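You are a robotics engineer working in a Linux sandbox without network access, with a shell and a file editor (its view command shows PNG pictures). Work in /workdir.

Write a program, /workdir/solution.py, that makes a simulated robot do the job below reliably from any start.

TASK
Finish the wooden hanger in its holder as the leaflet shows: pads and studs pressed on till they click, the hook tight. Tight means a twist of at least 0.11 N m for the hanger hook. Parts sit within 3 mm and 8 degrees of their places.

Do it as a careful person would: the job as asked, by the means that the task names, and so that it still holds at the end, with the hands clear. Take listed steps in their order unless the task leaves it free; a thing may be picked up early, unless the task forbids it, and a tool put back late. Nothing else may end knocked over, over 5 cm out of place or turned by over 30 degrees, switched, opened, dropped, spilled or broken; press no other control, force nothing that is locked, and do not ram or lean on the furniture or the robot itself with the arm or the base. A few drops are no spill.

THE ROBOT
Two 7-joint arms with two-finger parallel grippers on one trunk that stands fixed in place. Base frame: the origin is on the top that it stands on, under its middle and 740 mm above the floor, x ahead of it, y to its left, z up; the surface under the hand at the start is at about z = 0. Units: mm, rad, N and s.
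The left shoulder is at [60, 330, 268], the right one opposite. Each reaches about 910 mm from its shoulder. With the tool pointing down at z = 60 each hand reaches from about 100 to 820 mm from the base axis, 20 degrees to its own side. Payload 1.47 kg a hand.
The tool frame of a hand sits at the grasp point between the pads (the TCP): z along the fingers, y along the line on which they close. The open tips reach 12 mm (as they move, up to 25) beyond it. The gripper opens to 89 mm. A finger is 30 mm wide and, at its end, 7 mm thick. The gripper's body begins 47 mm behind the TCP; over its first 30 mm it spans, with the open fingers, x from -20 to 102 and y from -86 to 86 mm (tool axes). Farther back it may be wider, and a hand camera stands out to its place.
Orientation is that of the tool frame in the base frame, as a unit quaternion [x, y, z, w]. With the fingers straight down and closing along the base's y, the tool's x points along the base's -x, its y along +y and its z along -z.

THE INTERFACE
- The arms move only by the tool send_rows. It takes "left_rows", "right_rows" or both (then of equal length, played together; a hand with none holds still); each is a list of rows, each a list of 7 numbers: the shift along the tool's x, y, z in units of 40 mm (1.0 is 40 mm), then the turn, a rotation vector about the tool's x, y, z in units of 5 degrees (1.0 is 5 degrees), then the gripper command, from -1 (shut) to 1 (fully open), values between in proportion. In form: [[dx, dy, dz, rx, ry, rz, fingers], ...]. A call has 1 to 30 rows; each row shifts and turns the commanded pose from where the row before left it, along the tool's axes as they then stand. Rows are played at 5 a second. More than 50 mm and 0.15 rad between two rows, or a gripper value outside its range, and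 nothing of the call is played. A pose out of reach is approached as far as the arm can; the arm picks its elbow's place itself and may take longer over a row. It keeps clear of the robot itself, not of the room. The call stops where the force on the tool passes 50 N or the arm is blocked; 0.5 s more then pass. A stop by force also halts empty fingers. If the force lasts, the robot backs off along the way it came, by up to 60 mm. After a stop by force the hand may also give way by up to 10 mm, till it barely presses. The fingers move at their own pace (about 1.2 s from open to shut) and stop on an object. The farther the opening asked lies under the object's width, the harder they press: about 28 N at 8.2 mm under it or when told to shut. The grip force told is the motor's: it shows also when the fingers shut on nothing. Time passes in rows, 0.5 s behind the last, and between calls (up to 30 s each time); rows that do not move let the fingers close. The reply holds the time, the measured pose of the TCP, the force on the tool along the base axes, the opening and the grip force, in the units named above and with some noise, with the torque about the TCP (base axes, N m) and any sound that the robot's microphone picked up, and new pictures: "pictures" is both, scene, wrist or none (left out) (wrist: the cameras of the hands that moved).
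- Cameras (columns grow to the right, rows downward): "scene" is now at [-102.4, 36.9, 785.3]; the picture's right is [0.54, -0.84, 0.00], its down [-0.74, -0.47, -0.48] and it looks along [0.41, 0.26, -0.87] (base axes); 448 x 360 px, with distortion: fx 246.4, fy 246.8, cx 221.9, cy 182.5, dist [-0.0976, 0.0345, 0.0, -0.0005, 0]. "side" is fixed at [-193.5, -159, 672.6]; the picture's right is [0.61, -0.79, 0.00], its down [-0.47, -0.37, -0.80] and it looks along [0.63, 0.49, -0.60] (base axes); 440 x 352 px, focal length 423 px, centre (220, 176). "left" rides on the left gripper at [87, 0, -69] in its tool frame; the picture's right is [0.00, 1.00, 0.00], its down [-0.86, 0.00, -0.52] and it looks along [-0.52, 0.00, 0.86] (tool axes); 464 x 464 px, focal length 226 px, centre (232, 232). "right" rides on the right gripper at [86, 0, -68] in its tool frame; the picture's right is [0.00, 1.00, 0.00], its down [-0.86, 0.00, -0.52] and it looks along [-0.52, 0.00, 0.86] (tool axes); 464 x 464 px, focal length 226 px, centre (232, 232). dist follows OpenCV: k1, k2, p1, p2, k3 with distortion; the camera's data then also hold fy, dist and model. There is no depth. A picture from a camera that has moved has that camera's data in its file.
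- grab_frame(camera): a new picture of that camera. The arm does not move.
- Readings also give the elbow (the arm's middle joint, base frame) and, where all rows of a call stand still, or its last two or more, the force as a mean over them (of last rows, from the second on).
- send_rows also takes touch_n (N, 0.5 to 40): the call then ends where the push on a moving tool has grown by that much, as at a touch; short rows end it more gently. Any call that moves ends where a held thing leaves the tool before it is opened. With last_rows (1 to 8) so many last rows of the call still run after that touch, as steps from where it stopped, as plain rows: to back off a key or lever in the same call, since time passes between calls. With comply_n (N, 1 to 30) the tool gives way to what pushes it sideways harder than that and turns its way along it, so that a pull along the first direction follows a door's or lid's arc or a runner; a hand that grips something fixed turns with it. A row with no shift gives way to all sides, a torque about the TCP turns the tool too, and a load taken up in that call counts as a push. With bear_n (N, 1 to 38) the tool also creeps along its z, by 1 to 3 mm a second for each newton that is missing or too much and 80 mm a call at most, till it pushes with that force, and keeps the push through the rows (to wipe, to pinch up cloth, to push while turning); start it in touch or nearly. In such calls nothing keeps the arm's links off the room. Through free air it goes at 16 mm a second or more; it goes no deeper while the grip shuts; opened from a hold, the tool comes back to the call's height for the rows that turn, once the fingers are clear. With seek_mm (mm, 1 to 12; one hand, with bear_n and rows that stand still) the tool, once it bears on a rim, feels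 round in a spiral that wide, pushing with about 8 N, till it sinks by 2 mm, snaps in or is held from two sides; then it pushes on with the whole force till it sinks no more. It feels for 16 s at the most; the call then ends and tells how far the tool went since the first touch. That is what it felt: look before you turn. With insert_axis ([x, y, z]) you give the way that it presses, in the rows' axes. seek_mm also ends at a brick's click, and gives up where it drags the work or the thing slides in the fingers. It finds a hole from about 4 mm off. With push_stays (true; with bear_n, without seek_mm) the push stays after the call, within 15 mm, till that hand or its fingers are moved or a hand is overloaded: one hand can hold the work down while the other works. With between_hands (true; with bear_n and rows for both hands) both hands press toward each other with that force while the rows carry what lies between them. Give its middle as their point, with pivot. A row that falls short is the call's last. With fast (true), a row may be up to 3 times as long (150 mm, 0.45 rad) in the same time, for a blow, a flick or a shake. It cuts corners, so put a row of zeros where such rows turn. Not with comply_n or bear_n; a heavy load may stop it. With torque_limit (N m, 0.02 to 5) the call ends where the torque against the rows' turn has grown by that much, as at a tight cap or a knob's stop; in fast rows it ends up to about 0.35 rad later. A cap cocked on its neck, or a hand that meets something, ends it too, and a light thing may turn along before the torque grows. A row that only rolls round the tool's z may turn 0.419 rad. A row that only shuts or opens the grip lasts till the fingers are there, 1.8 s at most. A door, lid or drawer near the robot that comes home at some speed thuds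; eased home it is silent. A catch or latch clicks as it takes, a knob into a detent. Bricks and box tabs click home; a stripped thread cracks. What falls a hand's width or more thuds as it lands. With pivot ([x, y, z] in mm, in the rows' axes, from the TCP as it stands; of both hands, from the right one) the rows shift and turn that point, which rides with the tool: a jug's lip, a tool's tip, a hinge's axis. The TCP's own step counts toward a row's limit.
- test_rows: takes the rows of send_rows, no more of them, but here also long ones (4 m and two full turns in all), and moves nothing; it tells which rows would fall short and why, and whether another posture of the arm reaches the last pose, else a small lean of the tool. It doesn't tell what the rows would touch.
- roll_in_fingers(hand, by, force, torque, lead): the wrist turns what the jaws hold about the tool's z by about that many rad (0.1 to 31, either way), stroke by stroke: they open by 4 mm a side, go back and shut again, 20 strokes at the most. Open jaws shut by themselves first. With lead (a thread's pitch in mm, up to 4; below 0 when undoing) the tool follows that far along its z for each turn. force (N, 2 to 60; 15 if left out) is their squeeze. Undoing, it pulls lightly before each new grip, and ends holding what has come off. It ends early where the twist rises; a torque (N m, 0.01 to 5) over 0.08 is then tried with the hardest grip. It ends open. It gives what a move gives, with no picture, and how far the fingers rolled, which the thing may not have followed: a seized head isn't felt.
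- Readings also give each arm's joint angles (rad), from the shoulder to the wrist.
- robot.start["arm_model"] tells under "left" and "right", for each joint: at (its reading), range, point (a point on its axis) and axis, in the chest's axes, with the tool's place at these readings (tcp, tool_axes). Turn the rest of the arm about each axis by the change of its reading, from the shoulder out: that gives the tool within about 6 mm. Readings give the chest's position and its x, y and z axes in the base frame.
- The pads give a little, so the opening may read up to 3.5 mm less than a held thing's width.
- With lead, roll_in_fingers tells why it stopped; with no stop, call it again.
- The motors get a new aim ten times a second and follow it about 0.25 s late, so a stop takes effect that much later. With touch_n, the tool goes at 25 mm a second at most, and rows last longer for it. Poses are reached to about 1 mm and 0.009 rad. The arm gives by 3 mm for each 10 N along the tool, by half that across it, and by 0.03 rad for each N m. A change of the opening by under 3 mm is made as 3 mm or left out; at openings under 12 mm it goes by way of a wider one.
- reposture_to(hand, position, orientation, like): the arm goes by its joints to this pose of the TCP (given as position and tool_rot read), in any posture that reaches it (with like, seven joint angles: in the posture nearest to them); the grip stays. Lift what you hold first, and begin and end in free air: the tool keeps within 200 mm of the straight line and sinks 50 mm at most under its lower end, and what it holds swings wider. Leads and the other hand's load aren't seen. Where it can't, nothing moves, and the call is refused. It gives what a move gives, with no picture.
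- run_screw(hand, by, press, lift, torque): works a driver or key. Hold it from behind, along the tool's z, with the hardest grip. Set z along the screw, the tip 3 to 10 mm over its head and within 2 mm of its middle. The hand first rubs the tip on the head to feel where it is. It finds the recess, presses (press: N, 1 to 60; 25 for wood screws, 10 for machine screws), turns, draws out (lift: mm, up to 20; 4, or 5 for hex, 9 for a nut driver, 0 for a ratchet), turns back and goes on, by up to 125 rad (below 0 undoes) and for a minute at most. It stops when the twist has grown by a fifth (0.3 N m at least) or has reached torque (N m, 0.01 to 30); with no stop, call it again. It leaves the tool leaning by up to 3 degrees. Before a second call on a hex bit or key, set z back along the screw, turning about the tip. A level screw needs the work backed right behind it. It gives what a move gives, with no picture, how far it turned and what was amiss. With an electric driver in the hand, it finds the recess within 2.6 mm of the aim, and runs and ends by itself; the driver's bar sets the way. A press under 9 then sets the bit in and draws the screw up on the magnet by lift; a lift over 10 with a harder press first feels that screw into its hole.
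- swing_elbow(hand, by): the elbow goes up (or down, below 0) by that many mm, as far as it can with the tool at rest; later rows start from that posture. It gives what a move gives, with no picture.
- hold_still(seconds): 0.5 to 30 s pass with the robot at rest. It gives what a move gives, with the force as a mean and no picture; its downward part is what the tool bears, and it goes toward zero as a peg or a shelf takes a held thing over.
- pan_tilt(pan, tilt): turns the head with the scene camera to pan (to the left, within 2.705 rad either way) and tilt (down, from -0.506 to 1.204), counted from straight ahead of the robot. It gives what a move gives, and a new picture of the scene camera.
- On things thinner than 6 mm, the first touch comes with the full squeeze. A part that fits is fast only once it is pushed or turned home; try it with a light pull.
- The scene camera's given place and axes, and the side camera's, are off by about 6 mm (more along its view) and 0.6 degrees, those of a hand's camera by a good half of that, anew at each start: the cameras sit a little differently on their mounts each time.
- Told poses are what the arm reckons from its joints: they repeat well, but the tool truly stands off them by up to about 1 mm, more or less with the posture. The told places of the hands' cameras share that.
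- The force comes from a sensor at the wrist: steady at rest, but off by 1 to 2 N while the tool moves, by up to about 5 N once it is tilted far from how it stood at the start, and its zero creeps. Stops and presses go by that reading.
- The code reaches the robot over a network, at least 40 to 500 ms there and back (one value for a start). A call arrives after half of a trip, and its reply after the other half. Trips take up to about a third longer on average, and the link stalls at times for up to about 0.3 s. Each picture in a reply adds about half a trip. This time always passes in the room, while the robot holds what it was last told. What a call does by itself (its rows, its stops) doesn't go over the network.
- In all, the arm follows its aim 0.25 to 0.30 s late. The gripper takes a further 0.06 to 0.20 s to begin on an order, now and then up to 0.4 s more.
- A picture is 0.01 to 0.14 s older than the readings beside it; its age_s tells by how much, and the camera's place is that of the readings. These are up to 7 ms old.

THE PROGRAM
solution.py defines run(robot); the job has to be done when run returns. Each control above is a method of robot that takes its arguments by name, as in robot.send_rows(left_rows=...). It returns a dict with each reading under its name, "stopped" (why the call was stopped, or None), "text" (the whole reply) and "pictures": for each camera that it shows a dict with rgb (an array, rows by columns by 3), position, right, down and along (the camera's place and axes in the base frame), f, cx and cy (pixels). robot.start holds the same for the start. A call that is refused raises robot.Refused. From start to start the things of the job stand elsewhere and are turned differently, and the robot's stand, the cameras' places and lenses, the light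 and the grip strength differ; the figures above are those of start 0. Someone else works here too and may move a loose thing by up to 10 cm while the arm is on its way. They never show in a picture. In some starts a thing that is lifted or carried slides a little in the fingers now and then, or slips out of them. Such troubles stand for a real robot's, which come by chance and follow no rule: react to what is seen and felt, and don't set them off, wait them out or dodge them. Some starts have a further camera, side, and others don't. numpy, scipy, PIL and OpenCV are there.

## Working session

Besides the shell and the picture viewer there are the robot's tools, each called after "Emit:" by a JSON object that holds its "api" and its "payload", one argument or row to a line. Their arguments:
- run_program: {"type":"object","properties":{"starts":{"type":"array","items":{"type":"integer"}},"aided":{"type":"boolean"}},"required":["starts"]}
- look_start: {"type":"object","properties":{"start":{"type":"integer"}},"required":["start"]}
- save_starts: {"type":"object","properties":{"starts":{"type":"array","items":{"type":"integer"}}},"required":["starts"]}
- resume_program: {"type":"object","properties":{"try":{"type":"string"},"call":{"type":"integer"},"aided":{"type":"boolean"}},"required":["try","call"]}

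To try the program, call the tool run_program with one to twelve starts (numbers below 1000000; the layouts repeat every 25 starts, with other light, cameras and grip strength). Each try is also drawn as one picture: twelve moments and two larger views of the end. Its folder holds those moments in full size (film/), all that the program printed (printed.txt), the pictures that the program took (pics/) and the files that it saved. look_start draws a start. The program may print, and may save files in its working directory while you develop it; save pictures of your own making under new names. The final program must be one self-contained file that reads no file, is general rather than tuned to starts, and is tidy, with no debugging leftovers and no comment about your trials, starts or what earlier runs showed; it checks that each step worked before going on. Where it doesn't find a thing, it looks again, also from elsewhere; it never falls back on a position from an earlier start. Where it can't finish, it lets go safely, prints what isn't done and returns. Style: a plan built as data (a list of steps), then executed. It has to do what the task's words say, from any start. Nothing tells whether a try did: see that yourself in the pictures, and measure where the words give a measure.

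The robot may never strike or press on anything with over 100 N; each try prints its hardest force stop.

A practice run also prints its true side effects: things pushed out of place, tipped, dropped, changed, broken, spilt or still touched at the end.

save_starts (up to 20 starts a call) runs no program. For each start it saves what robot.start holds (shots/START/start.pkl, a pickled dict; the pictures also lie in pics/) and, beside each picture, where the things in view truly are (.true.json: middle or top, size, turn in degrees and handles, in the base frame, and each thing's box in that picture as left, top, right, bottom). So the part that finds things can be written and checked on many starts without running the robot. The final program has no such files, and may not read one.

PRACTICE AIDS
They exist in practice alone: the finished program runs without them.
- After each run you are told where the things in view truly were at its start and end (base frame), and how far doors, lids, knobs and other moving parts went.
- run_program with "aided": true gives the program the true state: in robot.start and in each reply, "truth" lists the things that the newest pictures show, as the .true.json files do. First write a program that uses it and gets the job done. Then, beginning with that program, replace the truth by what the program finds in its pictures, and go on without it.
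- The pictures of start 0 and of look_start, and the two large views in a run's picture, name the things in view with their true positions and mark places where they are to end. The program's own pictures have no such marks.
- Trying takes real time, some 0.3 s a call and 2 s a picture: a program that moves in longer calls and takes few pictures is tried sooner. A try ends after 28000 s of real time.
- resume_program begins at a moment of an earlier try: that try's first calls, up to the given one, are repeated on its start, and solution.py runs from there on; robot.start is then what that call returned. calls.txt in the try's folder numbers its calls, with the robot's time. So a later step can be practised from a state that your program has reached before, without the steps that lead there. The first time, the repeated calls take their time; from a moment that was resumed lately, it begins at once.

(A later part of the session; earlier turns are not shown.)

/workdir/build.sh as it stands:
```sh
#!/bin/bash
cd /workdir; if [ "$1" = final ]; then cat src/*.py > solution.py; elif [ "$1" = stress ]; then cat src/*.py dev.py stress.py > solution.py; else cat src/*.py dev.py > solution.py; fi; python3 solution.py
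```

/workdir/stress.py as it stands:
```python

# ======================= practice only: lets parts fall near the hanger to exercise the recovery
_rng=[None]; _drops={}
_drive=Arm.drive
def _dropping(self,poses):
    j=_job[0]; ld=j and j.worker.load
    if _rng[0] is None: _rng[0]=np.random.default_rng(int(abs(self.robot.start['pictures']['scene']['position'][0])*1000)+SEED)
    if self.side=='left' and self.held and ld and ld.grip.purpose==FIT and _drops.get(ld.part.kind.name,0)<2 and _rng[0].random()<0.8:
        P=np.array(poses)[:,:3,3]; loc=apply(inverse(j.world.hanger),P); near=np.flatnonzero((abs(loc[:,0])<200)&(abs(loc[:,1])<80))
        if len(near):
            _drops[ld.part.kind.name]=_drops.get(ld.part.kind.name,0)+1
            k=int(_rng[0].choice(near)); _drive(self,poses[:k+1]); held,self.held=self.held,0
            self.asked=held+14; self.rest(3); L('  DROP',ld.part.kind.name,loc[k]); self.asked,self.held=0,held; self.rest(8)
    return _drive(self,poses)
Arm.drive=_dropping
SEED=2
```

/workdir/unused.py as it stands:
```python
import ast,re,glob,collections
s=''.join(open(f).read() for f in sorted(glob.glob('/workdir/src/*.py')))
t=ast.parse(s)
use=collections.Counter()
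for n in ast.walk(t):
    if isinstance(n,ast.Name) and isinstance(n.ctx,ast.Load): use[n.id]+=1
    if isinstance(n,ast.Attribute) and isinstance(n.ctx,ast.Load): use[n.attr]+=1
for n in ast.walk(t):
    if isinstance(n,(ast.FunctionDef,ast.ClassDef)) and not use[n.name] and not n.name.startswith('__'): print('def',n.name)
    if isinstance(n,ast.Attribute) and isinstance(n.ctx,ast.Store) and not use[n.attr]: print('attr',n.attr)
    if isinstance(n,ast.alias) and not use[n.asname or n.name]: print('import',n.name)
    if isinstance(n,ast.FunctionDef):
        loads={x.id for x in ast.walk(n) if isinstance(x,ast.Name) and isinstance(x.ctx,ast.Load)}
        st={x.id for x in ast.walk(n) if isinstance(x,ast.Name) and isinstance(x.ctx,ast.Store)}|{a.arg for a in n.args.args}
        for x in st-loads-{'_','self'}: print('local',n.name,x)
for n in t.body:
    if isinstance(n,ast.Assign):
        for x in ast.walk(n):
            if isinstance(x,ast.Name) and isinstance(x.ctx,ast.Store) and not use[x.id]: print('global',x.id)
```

```bash
cd /workdir && python3 sm.py 056 | sed 's/ veto left/v/g; s/ short left/s/g; s/ veto right/V/g' | tr -s 'vV' | cut -c1-700; grep -E "^t=|^ see" runs/056*/log.txt | cut -c1-130 | head -12; ./build.sh
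```

```text
90: <80 84 79> rp rpv|Spa rp rpssssssss|Fpa p0.2/0.0 s(-2.5,-1.1,0.8) c18 !he_hanger_is_finished. cpu 80
 see [11, 12] True pad upright [-86.8 168.4  22. ] 0.89  ([-87.0, 168.0, 15.0], -158.0, 0)
t=881.9 left SHIFT pad r208b-139z33y-109p38 w 42 60 -> r299b-79z33y-56p38 [135.  55. 135.]
 see [11, 12, 13] True pad upright [-86.6 168.4  21.1] 0.9  ([-87.0, 168.0, 15.0], -158.0, 0)
 see [14, 15] True pad upright [310.3  55.6 105.3] 0.91  ([309.0, 54.0, 15.0], -75.0, 0)
t=945.0 left FIT pad r371b-48z32y-27p-0 w 36 56 -> r317b-19z70y-65p-0 [360.2 228.2  96.6]
 see [14, 15, 16] True pad upright [309.8  55.2 105. ] 0.93  ([309.0, 54.0, 15.0], -75.0, 0)
```

```bash
cd /workdir && ls && cat build.sh && wc -l src/*.py && diff -rq src src_bak_055; python3 unused.py; awk 'length>120' src/*.py
```

```text
bore.py
build.sh
cal.py
cl.py
dev.py
e.py
e1.py
e10.py
e2.py
e3.py
e4.py
e5.py
e6.py
e7.py
e8.py
e9.py
ed.py
exp_base.py
final_047.py
held.pkl
held.py
hts.py
kin0.py
last.sh
layouts.py
lib.py
mc.py
mc2.py
mc3.py
mont.py
offs.py
p1.txt
p2.txt
pert.py
pics
plantest.py
probe.py
r2.py
rect.py
runs
sfm.py
sfm0.pkl
shots
show_truth.py
sm.py
sn.py
snaps.py
solution.py
src
src_bak_022
src_bak_032
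src_bak_036
src_bak_046
src_bak_055
start0
stress.py
t.py
t1.py
t10.py
t11.py
t2.py
t3.py
t4.py
t5.py
t6.py
t7.py
t8.py
t9.py
tail.py
tidy1.py
tidy2.py
tidy3.py
tidy4.py
tidy5.py
truthlib.py
unused.py
v
why.py
wm.py
#!/bin/bash
cd /workdir; if [ "$1" = final ]; then cat src/*.py > solution.py; elif [ "$1" = stress ]; then cat src/*.py dev.py stress.py > solution.py; else cat src/*.py dev.py > solution.py; fi; python3 solution.py
   80 src/00_head.py
  146 src/10_shapes.py
  234 src/15_parts.py
   85 src/30_world.py
  191 src/40_kinematics.py
  141 src/50_planner.py
  188 src/60_arm.py
  400 src/65_vision.py
  164 src/70_eyes.py
  365 src/80_job.py
 1994 total
def run
```

```bash
cd /workdir && cat src/00_head.py src/80_job.py
```

```text
"""Finishes the wooden hanger: studs, pads, size ring and hook, in the leaflet's order.

Lengths are in mm, angles in rad, forces in N. A pose is a 4 x 4 matrix in the base frame.
"""
import itertools
from dataclasses import dataclass, field, replace
from typing import Callable

import cv2
import numpy as np
from scipy import ndimage
from scipy.spatial import ConvexHull
from scipy.spatial.transform import Rotation

DEG = np.pi / 180
UP = np.array([0.0, 0.0, 1.0])


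class Trouble(Exception):
    """Something did not work out; the step may be tried afresh."""


class Failure(Exception):
    """A step cannot be finished."""


# ---------------------------------------------------------------- poses

def pose(place=(0, 0, 0), turn=(0, 0, 0)):
    """Pose from a place and a rotation vector."""
    result = np.eye(4)
    result[:3, :3] = cv2.Rodrigues(np.array(turn, float))[0]
    result[:3, 3] = place
    return result


def flat_pose(x, y, yaw):
    return pose((x, y, 0), (0, 0, yaw))


def moved(frame, shift):
    """The pose, or the poses, shifted along the base axes."""
    result = np.array(frame, float)
    result[..., :3, 3] += shift
    return result


def apply(frame, points):
    return np.asarray(points, float) @ np.swapaxes(frame[..., :3, :3], -1, -2) + frame[..., None, :3, 3]


def inverse(frame):
    return np.linalg.inv(frame)


def unit(vector):
    return vector / np.maximum(np.linalg.norm(vector, axis=-1, keepdims=True), 1e-9)


def heading(yaw):
    return np.array([np.cos(yaw), np.sin(yaw), 0.0])


def azimuth(vector):
    return np.arctan2(vector[1], vector[0])


def wrap(angle):
    return (angle + np.pi) % (2 * np.pi) - np.pi


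def turn_between(first, second):
    """Rotation vector from one pose to another, in the axes of the first."""
    return Rotation.from_matrix(np.swapaxes(first[..., :3, :3], -1, -2) @ second[..., :3, :3]).as_rotvec()


def tool_pose(place, yaw, pitch=0.0):
    """Fingers down, the camera's side toward yaw; pitch leans the wrist toward the camera's side."""
    return pose(place, (0, 0, yaw)) @ pose(turn=(np.pi, 0, 0)) @ pose(turn=(0, -pitch, 0))


# ---------------------------------------------------------------- moving parts

class Hand:
    """An arm with its planner; the fitting arm also uses its camera."""

    def __init__(self, arm, fitter, world, parking):
        self.arm, self.world, self.parking = arm, world, arm.chain.tools(np.array(parking))
        self.eyes = Eyes(arm, world) if arm is fitter else None
        self.planner = Planner(arm, fitter, world)
        self.load = None        # the move under way while a part is in the fingers

    def space(self, *without):
        return Space(self.arm.chain, self.world, without)

    def park(self):
        self.arm.travel(self.parking, self.space())

    def approach(self, move):
        """Goes to just above the part and makes sure that it is still there."""
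        self.arm.fingers(move.grip.opening)
        self.planner.failures.append(move.grip)
        self.arm.travel(move.pick, self.space(), hover=HOVER)
        if self.eyes and not self.eyes.confirm(move.part):
            raise Trouble(f"the {move.part.kind.name} does not lie as it seemed to")
        move.part.views = []

    def roll(self, move):
        """Draws the fingertips lightly over the part, down to the table, so that it rolls a little after them."""
        arm = self.arm
        self.approach(move)
        if self.lower(moved(move.pick, -2.5 * UP), force=2.5):
            start = moved(arm.tool, -1.5 * UP)
            way = start[:3, 0] + unit(start[:3, 0] * (1, 1, 0))
            height = max(apply(start, [(15, 0, tip_reach(0))])[0, 2], 0)
            arm.line(start)
            arm.line(moved(start, way * (height + 1) / -way[2]), step=1.2)
        arm.lift(HOVER)

    def take(self, move):
        """Picks the part up and carries it to just above its target."""
        arm, part, grip = self.arm, move.part, move.grip
        self.approach(move)
        self.lower(move.pick, force=5)
        if arm.tool[2, 3] > move.pick[2, 3] + 3:
            arm.lift(HOVER)
            raise Trouble(f"the fingers met something on their way to the {part.kind.name}")
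        arm.fingers(0)
        width = arm.opening
        if abs(width - grip.width) > grip.slack:
            arm.fingers(grip.opening)
            arm.lift(HOVER)
            raise Trouble(f"the fingers closed to {width} mm on the {part.kind.name}")
        self.load, arm.held = move, width
        arm.lift(HOVER)
        self.carry()
        self.planner.failures.remove(grip)

    def lower(self, goal, force):
        """Goes down to a pose from above it; tells whether a touch stopped it."""
        arm = self.arm
        arm.glide(arm.chain.above(goal, arm.aim[2, 3] - goal[2, 3]))
        return (arm.aim[2, 3] > goal[2, 3] + 20 and arm.line(arm.chain.above(goal, 16), step=4, touch_n=force)
                or arm.line(goal, step=1.5, touch_n=force))

    def carry(self):
        """Takes the load to just above its target. If no way leads to a spot on the table, another will do."""
        move, space = self.load, self.space(self.load.part)
        others = [] if move.grip.purpose == FIT else self.planner.spots(move.part, move.grip, space, move.target[:3, 3])
        for target in itertools.chain([move.target], itertools.islice(others, 0, 40, 10)):
            move.target = target
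            try:
                return self.arm.travel(move.drop, space, loaded_balls(move.part, move.grip), HOVER)
            except NoWay:
                continue
        raise NoWay(f"no clear way for the {move.part.kind.name}")

    def put_down(self):
        """Sets the load on the table, from above its target."""
        arm, move = self.arm, self.load
        self.lower(moved(move.drop, -2 * UP), force=2.5)
        arm.glide(moved(arm.tool, 0.5 * UP))
        move.part.stops.append(move.target[:3, 3])
        self.let_go()

    def let_go(self):
        move, self.load = self.load, None
        move.part.place, move.part.rest = move.target, move.grip.rest_after
        self.arm.fingers(release_opening(move.part.kind, move.grip))
        self.arm.lift(HOVER)

    def unload(self):
        """Returns a load that did not get to its target to where it was taken from, unless it has slipped out."""
        part, grip = self.load.part, self.load.grip
        if self.arm.held:
            self.load = Move(part, replace(grip, purpose=SHIFT, rest_after=part.rest, tool_after=grip.tool), part.place)
            self.carry()
            self.put_down()
        else:
            part.place, self.load = flat_pose(*(3 * self.arm.tool + part.place)[:2, 3] / 4, 0), None
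            self.arm.lift(HOVER)

    def retire(self):
        """Sets down what is still in the fingers right where it is, and moves away."""
        if self.arm.held:
            self.lower(moved(self.arm.aim, (20 - self.arm.aim[2, 3]) * UP), force=2.5)
            self.let_go()
        self.park()


# ---------------------------------------------------------------- fitting parts

def set_on(hand, rim, feel, lowest=-np.inf):
    """Lowers the load onto its pin. If it lands on a rim, that high above home, feels for the hole with that force.

    A load that stops too high or too low is taken away again, unless a light pull shows that it has caught.
    """
    arm, name, seat = hand.arm, hand.load.part.kind.name, hand.load.drop
    weight = arm.weigh()
    if abs(arm.opening - arm.held) > 0.55:
        raise Trouble(f"the {name} has slid in the fingers")
    hand.lower(moved(seat, -3 * UP), force=2.5)
    for width in (4, 5, 6):
        landing, height = arm.tool, arm.tool[2, 3] - seat[2, 3]
        if not min(rim) - 2.5 < height < max(rim) + 3.5:
            break
        arm.rest(3, bear_n=feel, seek_mm=width)
        if arm.tool[2, 3] > landing[2, 3] - 1:
            arm.lift(8)
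            hand.lower(moved(landing, -(height + 3) * UP), force=2.5)
    landing, height = arm.tool, arm.tool[2, 3] - seat[2, 3]
    if not lowest < height < min(rim) - 2.5:
        arm.lift(10)
        if arm.weigh() < weight + 0.6:
            arm.lift(HOVER - 10)
            raise Trouble(f"the {name} stopped {height:.1f} mm above home")
        hand.lower(landing, force=2.5)


def feel_top(hand, move):
    """Lowers the fingertips onto a part that was let go on the hanger; tells how far above home it sits."""
    arm, part = hand.arm, move.part
    top = moved(move.drop, (move.target[2, 3] + part.kind.height + tip_reach(arm.asked) - move.drop[2, 3]) * UP)
    if not hand.lower(moved(top, -4 * UP), force=3):
        arm.lift(HOVER)
        part.place = flat_pose(*top[:2, 3], 0)
        raise Trouble(f"the {part.kind.name} is not on its pin")
    return arm.tool[2, 3] - top[2, 3]


def press_on(hand):
    """Sets a stud or a pad on its pin and presses on it with the shut fingers till it clicks."""
    arm, move, kind, clicks = hand.arm, hand.load, hand.load.part.kind, hand.arm.clicks
    set_on(hand, rim=(8.5, 11.5) if kind is PAD else (8.5,), feel=8)
    hand.let_go()
    arm.fingers(0)
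    for _ in range(3):
        if arm.clicks == clicks:
            feel_top(hand, move)
            arm.press((10, 18, 25, 31, 37, 42, 43))
    arm.lift(HOVER)
    if arm.clicks == clicks:
        raise Failure(f"the {kind.name} does not click")


def slip_on(hand):
    """Slips the ring over the thread and the post, and makes sure with a finger on either side that it is down."""
    arm, move = hand.arm, hand.load
    set_on(hand, rim=(16, 28), feel=5)
    arm.line(moved(arm.tool, -14 * UP), step=1.2, touch_n=2.5)
    hand.let_go()
    arm.fingers(14)
    if feel_top(hand, move) > 2:
        arm.press((6, 10))
    height = feel_top(hand, move)
    arm.lift(HOVER)
    if height > 2.5:
        raise Failure(f"the size ring sticks {height:.1f} mm above home")


TIGHT, TIGHTEST = 0.15, 0.4     # N m: safely over the 0.11 asked, and where it is not turned any further
THREAD_TURNS = 4                # it is 1 mm a turn; the hook seats after whole turns from where it was set on
TIGHTENING_ANGLE = 10 * DEG     # from seated to tight
STROKE_END = -130 * DEG         # the wrist's yaw, counted as in a stance


def regrip_hook(arm, hold):
    """Lets go of the loop and takes it in this pose or half a turn from it, whichever leaves room for a stroke."""
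    arm.fingers(64)
    start, end = arm.chain.stances(arm.aim), arm.chain.stances(hold)
    end[3] = STROKE_END + 100 * DEG + (end[3] - STROKE_END - 100 * DEG) % np.pi
    arm.play(arm.chain.tools(np.linspace(start, end, 16)[1:]))
    arm.glide(arm.chain.tools(end))
    arm.fingers(0)
    arm.held = 2.0


def tighten(arm, unloaded, plane):
    """Turns the hook on in small steps until it is tight and in the hanger's plane; tells whether it came tight."""
    readings = []
    for _ in range(14):
        arm.play([arm.aim @ pose(turn=(0, 0, 1.5 * DEG))] * 5)
        readings.append(arm.read("ft_torque")[2] - unloaded)
        twist = np.mean(readings[-3:])
        if twist >= (TIGHT if turn_to_plane(arm.tool, plane) < 0.5 * DEG else TIGHTEST):
            return True
    return twist >= TIGHT


def turn_to_plane(tool, plane):
    """How much further the loop in the fingers has to be turned to lie in the plane."""
    return wrap(2 * (azimuth(tool[:, 0]) - azimuth(plane[:, 0]))) / 2


def screw_on(hand):
    """Sets the hook on the thread and turns it by its loop, half a turn at a time, until it is tight."""
    arm, hanger = hand.arm, hand.world.hanger
    set_on(hand, rim=(10.5, 12), feel=5, lowest=1.2)
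    hold, to_go = moved(hand.load.drop, THREAD_TURNS * UP), 2 * np.pi * THREAD_TURNS
    while to_go > -3 * np.pi:
        regrip_hook(arm, hold)
        arm.rest(3)
        start, unloaded, yaw = arm.aim, arm.read("ft_torque")[2], arm.chain.stances(arm.aim)[3]
        angles = [0.0]
        while angles[-1] < yaw - STROKE_END - 5 * DEG:
            angles.append(angles[-1] + (2 if abs(to_go - angles[-1]) < 25 * DEG else 10) * DEG)
        stroke = [start @ pose((0, 0, angle / (2 * np.pi)), (0, 0, angle)) for angle in angles]
        if arm.play(stroke, torque_limit=0.1) and tighten(arm, unloaded, hanger):
            break
        to_go -= yaw - arm.chain.stances(arm.aim)[3]
        # A hand that turns beside the thread's axis is pulled toward it.
        pull = arm.read("wrist_force") * (1, 1, 0)
        hold = moved(arm.aim, unit(pull) * np.clip(0.2 * (np.linalg.norm(pull) - 1), 0, 1))
    else:
        hand.let_go()
        raise Failure("the hook does not come tight")
    askew = abs(turn_to_plane(arm.tool, hanger)) / DEG
    hand.let_go()
    if to_go > 3 * np.pi or askew > 8:
        raise Failure(f"the hook came tight {askew:.0f} degrees off its place, "
                      f"with up to {to_go / (2 * np.pi):.1f} turns to go")


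# ---------------------------------------------------------------- the plan

@dataclass(frozen=True)
class Step:
    title: str
    kind: Kind
    home: np.ndarray        # in the hanger's frame
    fit: Callable


PLAN = [
    Step("press on the left stud", STUD, pose((-67, 0, STUD.seat)), press_on),
    Step("press on the right stud", STUD, pose((67, 0, STUD.seat)), press_on),
    Step("press on the left pad", PAD, pose((-124, 0, PAD.seat)), press_on),
    Step("press on the right pad", PAD, pose((124, 0, PAD.seat)), press_on),
    Step("slip the size ring over the post", RING, pose((0, 0, RING.seat)), slip_on),
    Step("screw the hook tight", HOOK, pose((0, 0, HOOK.seat), (0, 0, TIGHTENING_ANGLE)), screw_on),
]
MOVES_PER_STEP = 24


class Job:
    """The left hand does the work; the right one only shifts parts that the left cannot get at."""

    def __init__(self, robot):
        left, right = Arm(robot, "left"), Arm(robot, "right")
        self.world = World(left.chain.foot, right.chain.foot, mast=robot.start["pictures"]["scene"]["position"])
        self.worker = Hand(left, left, self.world, parking=(480, 100 * DEG, SAFE_HEIGHT + 70, 0, 0))
        self.helper = Hand(right, left, self.world, parking=(300, -20 * DEG, SAFE_HEIGHT, 110 * DEG, 0))
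        self.latest = None      # the part that was handled last

    def prepare(self):
        self.helper.park()
        for attempts_left in (2, 1, 0):
            try:
                return self.worker.eyes.learn_table()
            except Trouble:
                if not attempts_left:
                    raise

    def loose(self, kind, home):
        """The loose parts of this kind: the one under way first, then the nearest."""
        parts = [part for part in self.world.parts if part.kind is kind and not part.fitted]
        return sorted(parts, key=lambda part: (part is not self.latest, np.linalg.norm(part.middle - home[:3, 3])))

    def choose(self, step):
        """The hand and the move that bring the step nearer."""
        worker, helper, home = self.worker, self.helper, self.world.hanger @ step.home
        if not self.loose(step.kind, home):
            worker.eyes.gather_parts(worker.eyes.survey())
        for part in self.loose(step.kind, home):
            worker.eyes.study(part)
            move = (worker.planner.next_move(part, worker.arm.aim, home)
                    or worker.planner.clearing_move(part, worker.arm.aim))
            if move:
                if move.part is not part:
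                    worker.eyes.study(move.part)
                return worker, move
            move = helper.planner.next_move(part, helper.arm.aim)
            if move:
                return helper, move
            move = worker.planner.rolling_move(part, worker.arm.aim)
            if move:
                return worker, move
            part.views = part.views[-1:]
        for hand in (worker, helper):
            hand.arm.chain.missed.clear()
        raise Trouble(f"found no {step.kind.name} that the fingers can get at")

    def do(self, step):
        for _ in range(MOVES_PER_STEP):
            try:
                self.unload()
                hand, move = self.choose(step)
                if hand is self.helper:
                    self.make_room()
                self.latest = move.part
                if move.grip.purpose == ROLL:
                    hand.roll(move)
                    continue
                hand.take(move)
                if move.grip.purpose == FIT:
                    step.fit(hand)
                    move.part.fitted = True
                    return
                hand.put_down()
            except Trouble as trouble:
                print(f"{step.title}: {trouble}")
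        raise Failure(f"could not {step.title}")

    def make_room(self):
        """Parks the worker, with the bulge of its shoulder turned away from the helper."""
        self.worker.park()
        self.worker.arm.reposture(self.worker.parking, twist=1.3)

    def unload(self):
        """Puts back what the hands still hold, and gets the helper out of the way."""
        for hand in (self.helper, self.worker):
            if hand.load:
                hand.unload()
        if np.linalg.norm((self.helper.arm.tool - self.helper.parking)[:3, 3]) > 20:
            self.helper.park()
            self.worker.arm.reposture(self.worker.arm.aim)
            for part in self.world.parts:
                part.views = []


def run(robot):
    job, steps = Job(robot), list(PLAN)
    try:
        job.prepare()
        while steps:
            job.do(steps[0])
            steps.pop(0)
    except (Trouble, Failure, robot.Refused) as trouble:
        print(f"Stopped: {trouble}")
    for tidy_up in (job.unload, job.helper.retire, job.worker.retire):
        try:
            tidy_up()
        except (Trouble, robot.Refused) as trouble:
            print(f"While clearing the hands: {trouble}")
    print("Not done: " + "; ".join(step.title for step in steps) if steps else "The hanger is finished.")
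```

```bash
cd /workdir && ./build.sh final && cp solution.py final_057.py && wc -l solution.py && grep -n "open(\|pickle\|truth\|import os" solution.py; grep -n -i "start [0-9]\|trial\|earlier run" solution.py
```

```text
1994 solution.py
```

Emit:
{"api": "run_program", "payload": {
  "starts": [91,92]
}}

```text
start 91: the program ran to its end; ended at 1123 s after 551 calls; force stops 0; side effects: none; picture: runs/057_start91/film.png
truly, at the start (base frame, mm): size ring middle [329.0, 314.0, 8.0], turned -20.0 degrees; shoulder pad middle [154.0, 148.0, 15.0], turned 109.0 degrees; strap stud middle [365.0, 473.0, 8.0], turned -167.0 degrees; shoulder pad middle [228.0, 315.0, 15.0], turned -71.0 degrees; strap stud middle [208.0, 517.0, 8.0], turned -81.0 degrees; hanger hook middle [280.0, 425.0, 7.0], turned -87.0 degrees; small blue t-shirt middle [411.0, -191.0, 24.0], its own corners (two of the hem, then the upper outer ends) [[394.0, -169.0, 2.0], [353.0, -124.0, 3.0], [374.0, -115.0, 4.0], [466.0, -237.0, 1.0]], the middle of its top edge [421.0, -72.0, 2.0], 26% lying open; small wooden hanger middle [412.0, 338.0, 75.0], turned -91.0 degrees
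truly, at the end (base frame, mm): size ring middle [411.0, 337.0, 118.0], turned -49.0 degrees; shoulder pad middle [408.0, 213.0, 53.0], turned 88.0 degrees; strap stud middle [413.0, 404.0, 91.0], turned 93.0 degrees; shoulder pad middle [415.0, 461.0, 53.0], turned 88.0 degrees; strap stud middle [410.0, 270.0, 91.0], turned -172.0 degrees; hanger hook middle [412.0, 337.0, 167.0], turned -91.0 degrees; folded orange t-shirt middle [377.0, -533.0, 30.0], turned -90.0 degrees; folded white t-shirt middle [384.0, -539.0, 10.0], turned -93.0 degrees; small blue t-shirt middle [411.0, -191.0, 24.0], its own corners (two of the hem, then the upper outer ends) [[394.0, -169.0, 2.0], [353.0, -124.0, 3.0], [374.0, -115.0, 4.0], [466.0, -237.0, 1.0]], the middle of its top edge [421.0, -72.0, 2.0], 26% lying open
The hanger is finished.

start 92: the program ran to its end; ended at 1134 s after 618 calls; force stops 0; side effects: none; picture: runs/057_start92/film.png
truly, at the start (base frame, mm): size ring middle [289.0, 238.0, 8.0], turned 72.0 degrees; shoulder pad middle [182.0, 462.0, 15.0], turned -22.0 degrees; strap stud middle [178.0, 241.0, 8.0], turned -91.0 degrees; shoulder pad middle [179.0, 154.0, 15.0], turned 136.0 degrees; strap stud middle [245.0, 336.0, 8.0], turned -161.0 degrees; hanger hook middle [227.0, 572.0, 7.0], turned 147.0 degrees; small blue t-shirt middle [446.0, -140.0, 24.0], its own corners (two of the hem, then the upper outer ends) [[424.0, -122.0, 2.0], [374.0, -87.0, 3.0], [393.0, -74.0, 4.0], [509.0, -172.0, 1.0]], the middle of its top edge [428.0, -21.0, 2.0], 26% lying open; hanger leaflet middle [553.0, 344.0, 133.0], turned -82.0 degrees
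truly, at the end (base frame, mm): size ring middle [327.0, 376.0, 118.0], turned 170.0 degrees; shoulder pad middle [303.0, 498.0, 53.0], turned 101.0 degrees; strap stud middle [341.0, 311.0, 91.0], turned -163.0 degrees; shoulder pad middle [352.0, 255.0, 53.0], turned -79.0 degrees; strap stud middle [314.0, 442.0, 91.0], turned 51.0 degrees; hanger hook middle [327.0, 376.0, 167.0], turned -78.0 degrees; folded orange t-shirt middle [488.0, -480.0, 30.0], turned -77.0 degrees; folded white t-shirt middle [496.0, -485.0, 10.0], turned -80.0 degrees; small blue t-shirt middle [446.0, -140.0, 24.0], its own corners (two of the hem, then the upper outer ends) [[424.0, -122.0, 2.0], [374.0, -87.0, 3.0], [393.0, -74.0, 4.0], [509.0, -172.0, 1.0]], the middle of its top edge [428.0, -21.0, 2.0], 26% lying open; cedar block middle [333.0, -731.0, 9.0], turned -86.0 degrees
press on the right pad: the part slipped out of the fingers
press on the right pad: the part slipped out of the fingers
The hanger is finished.
```

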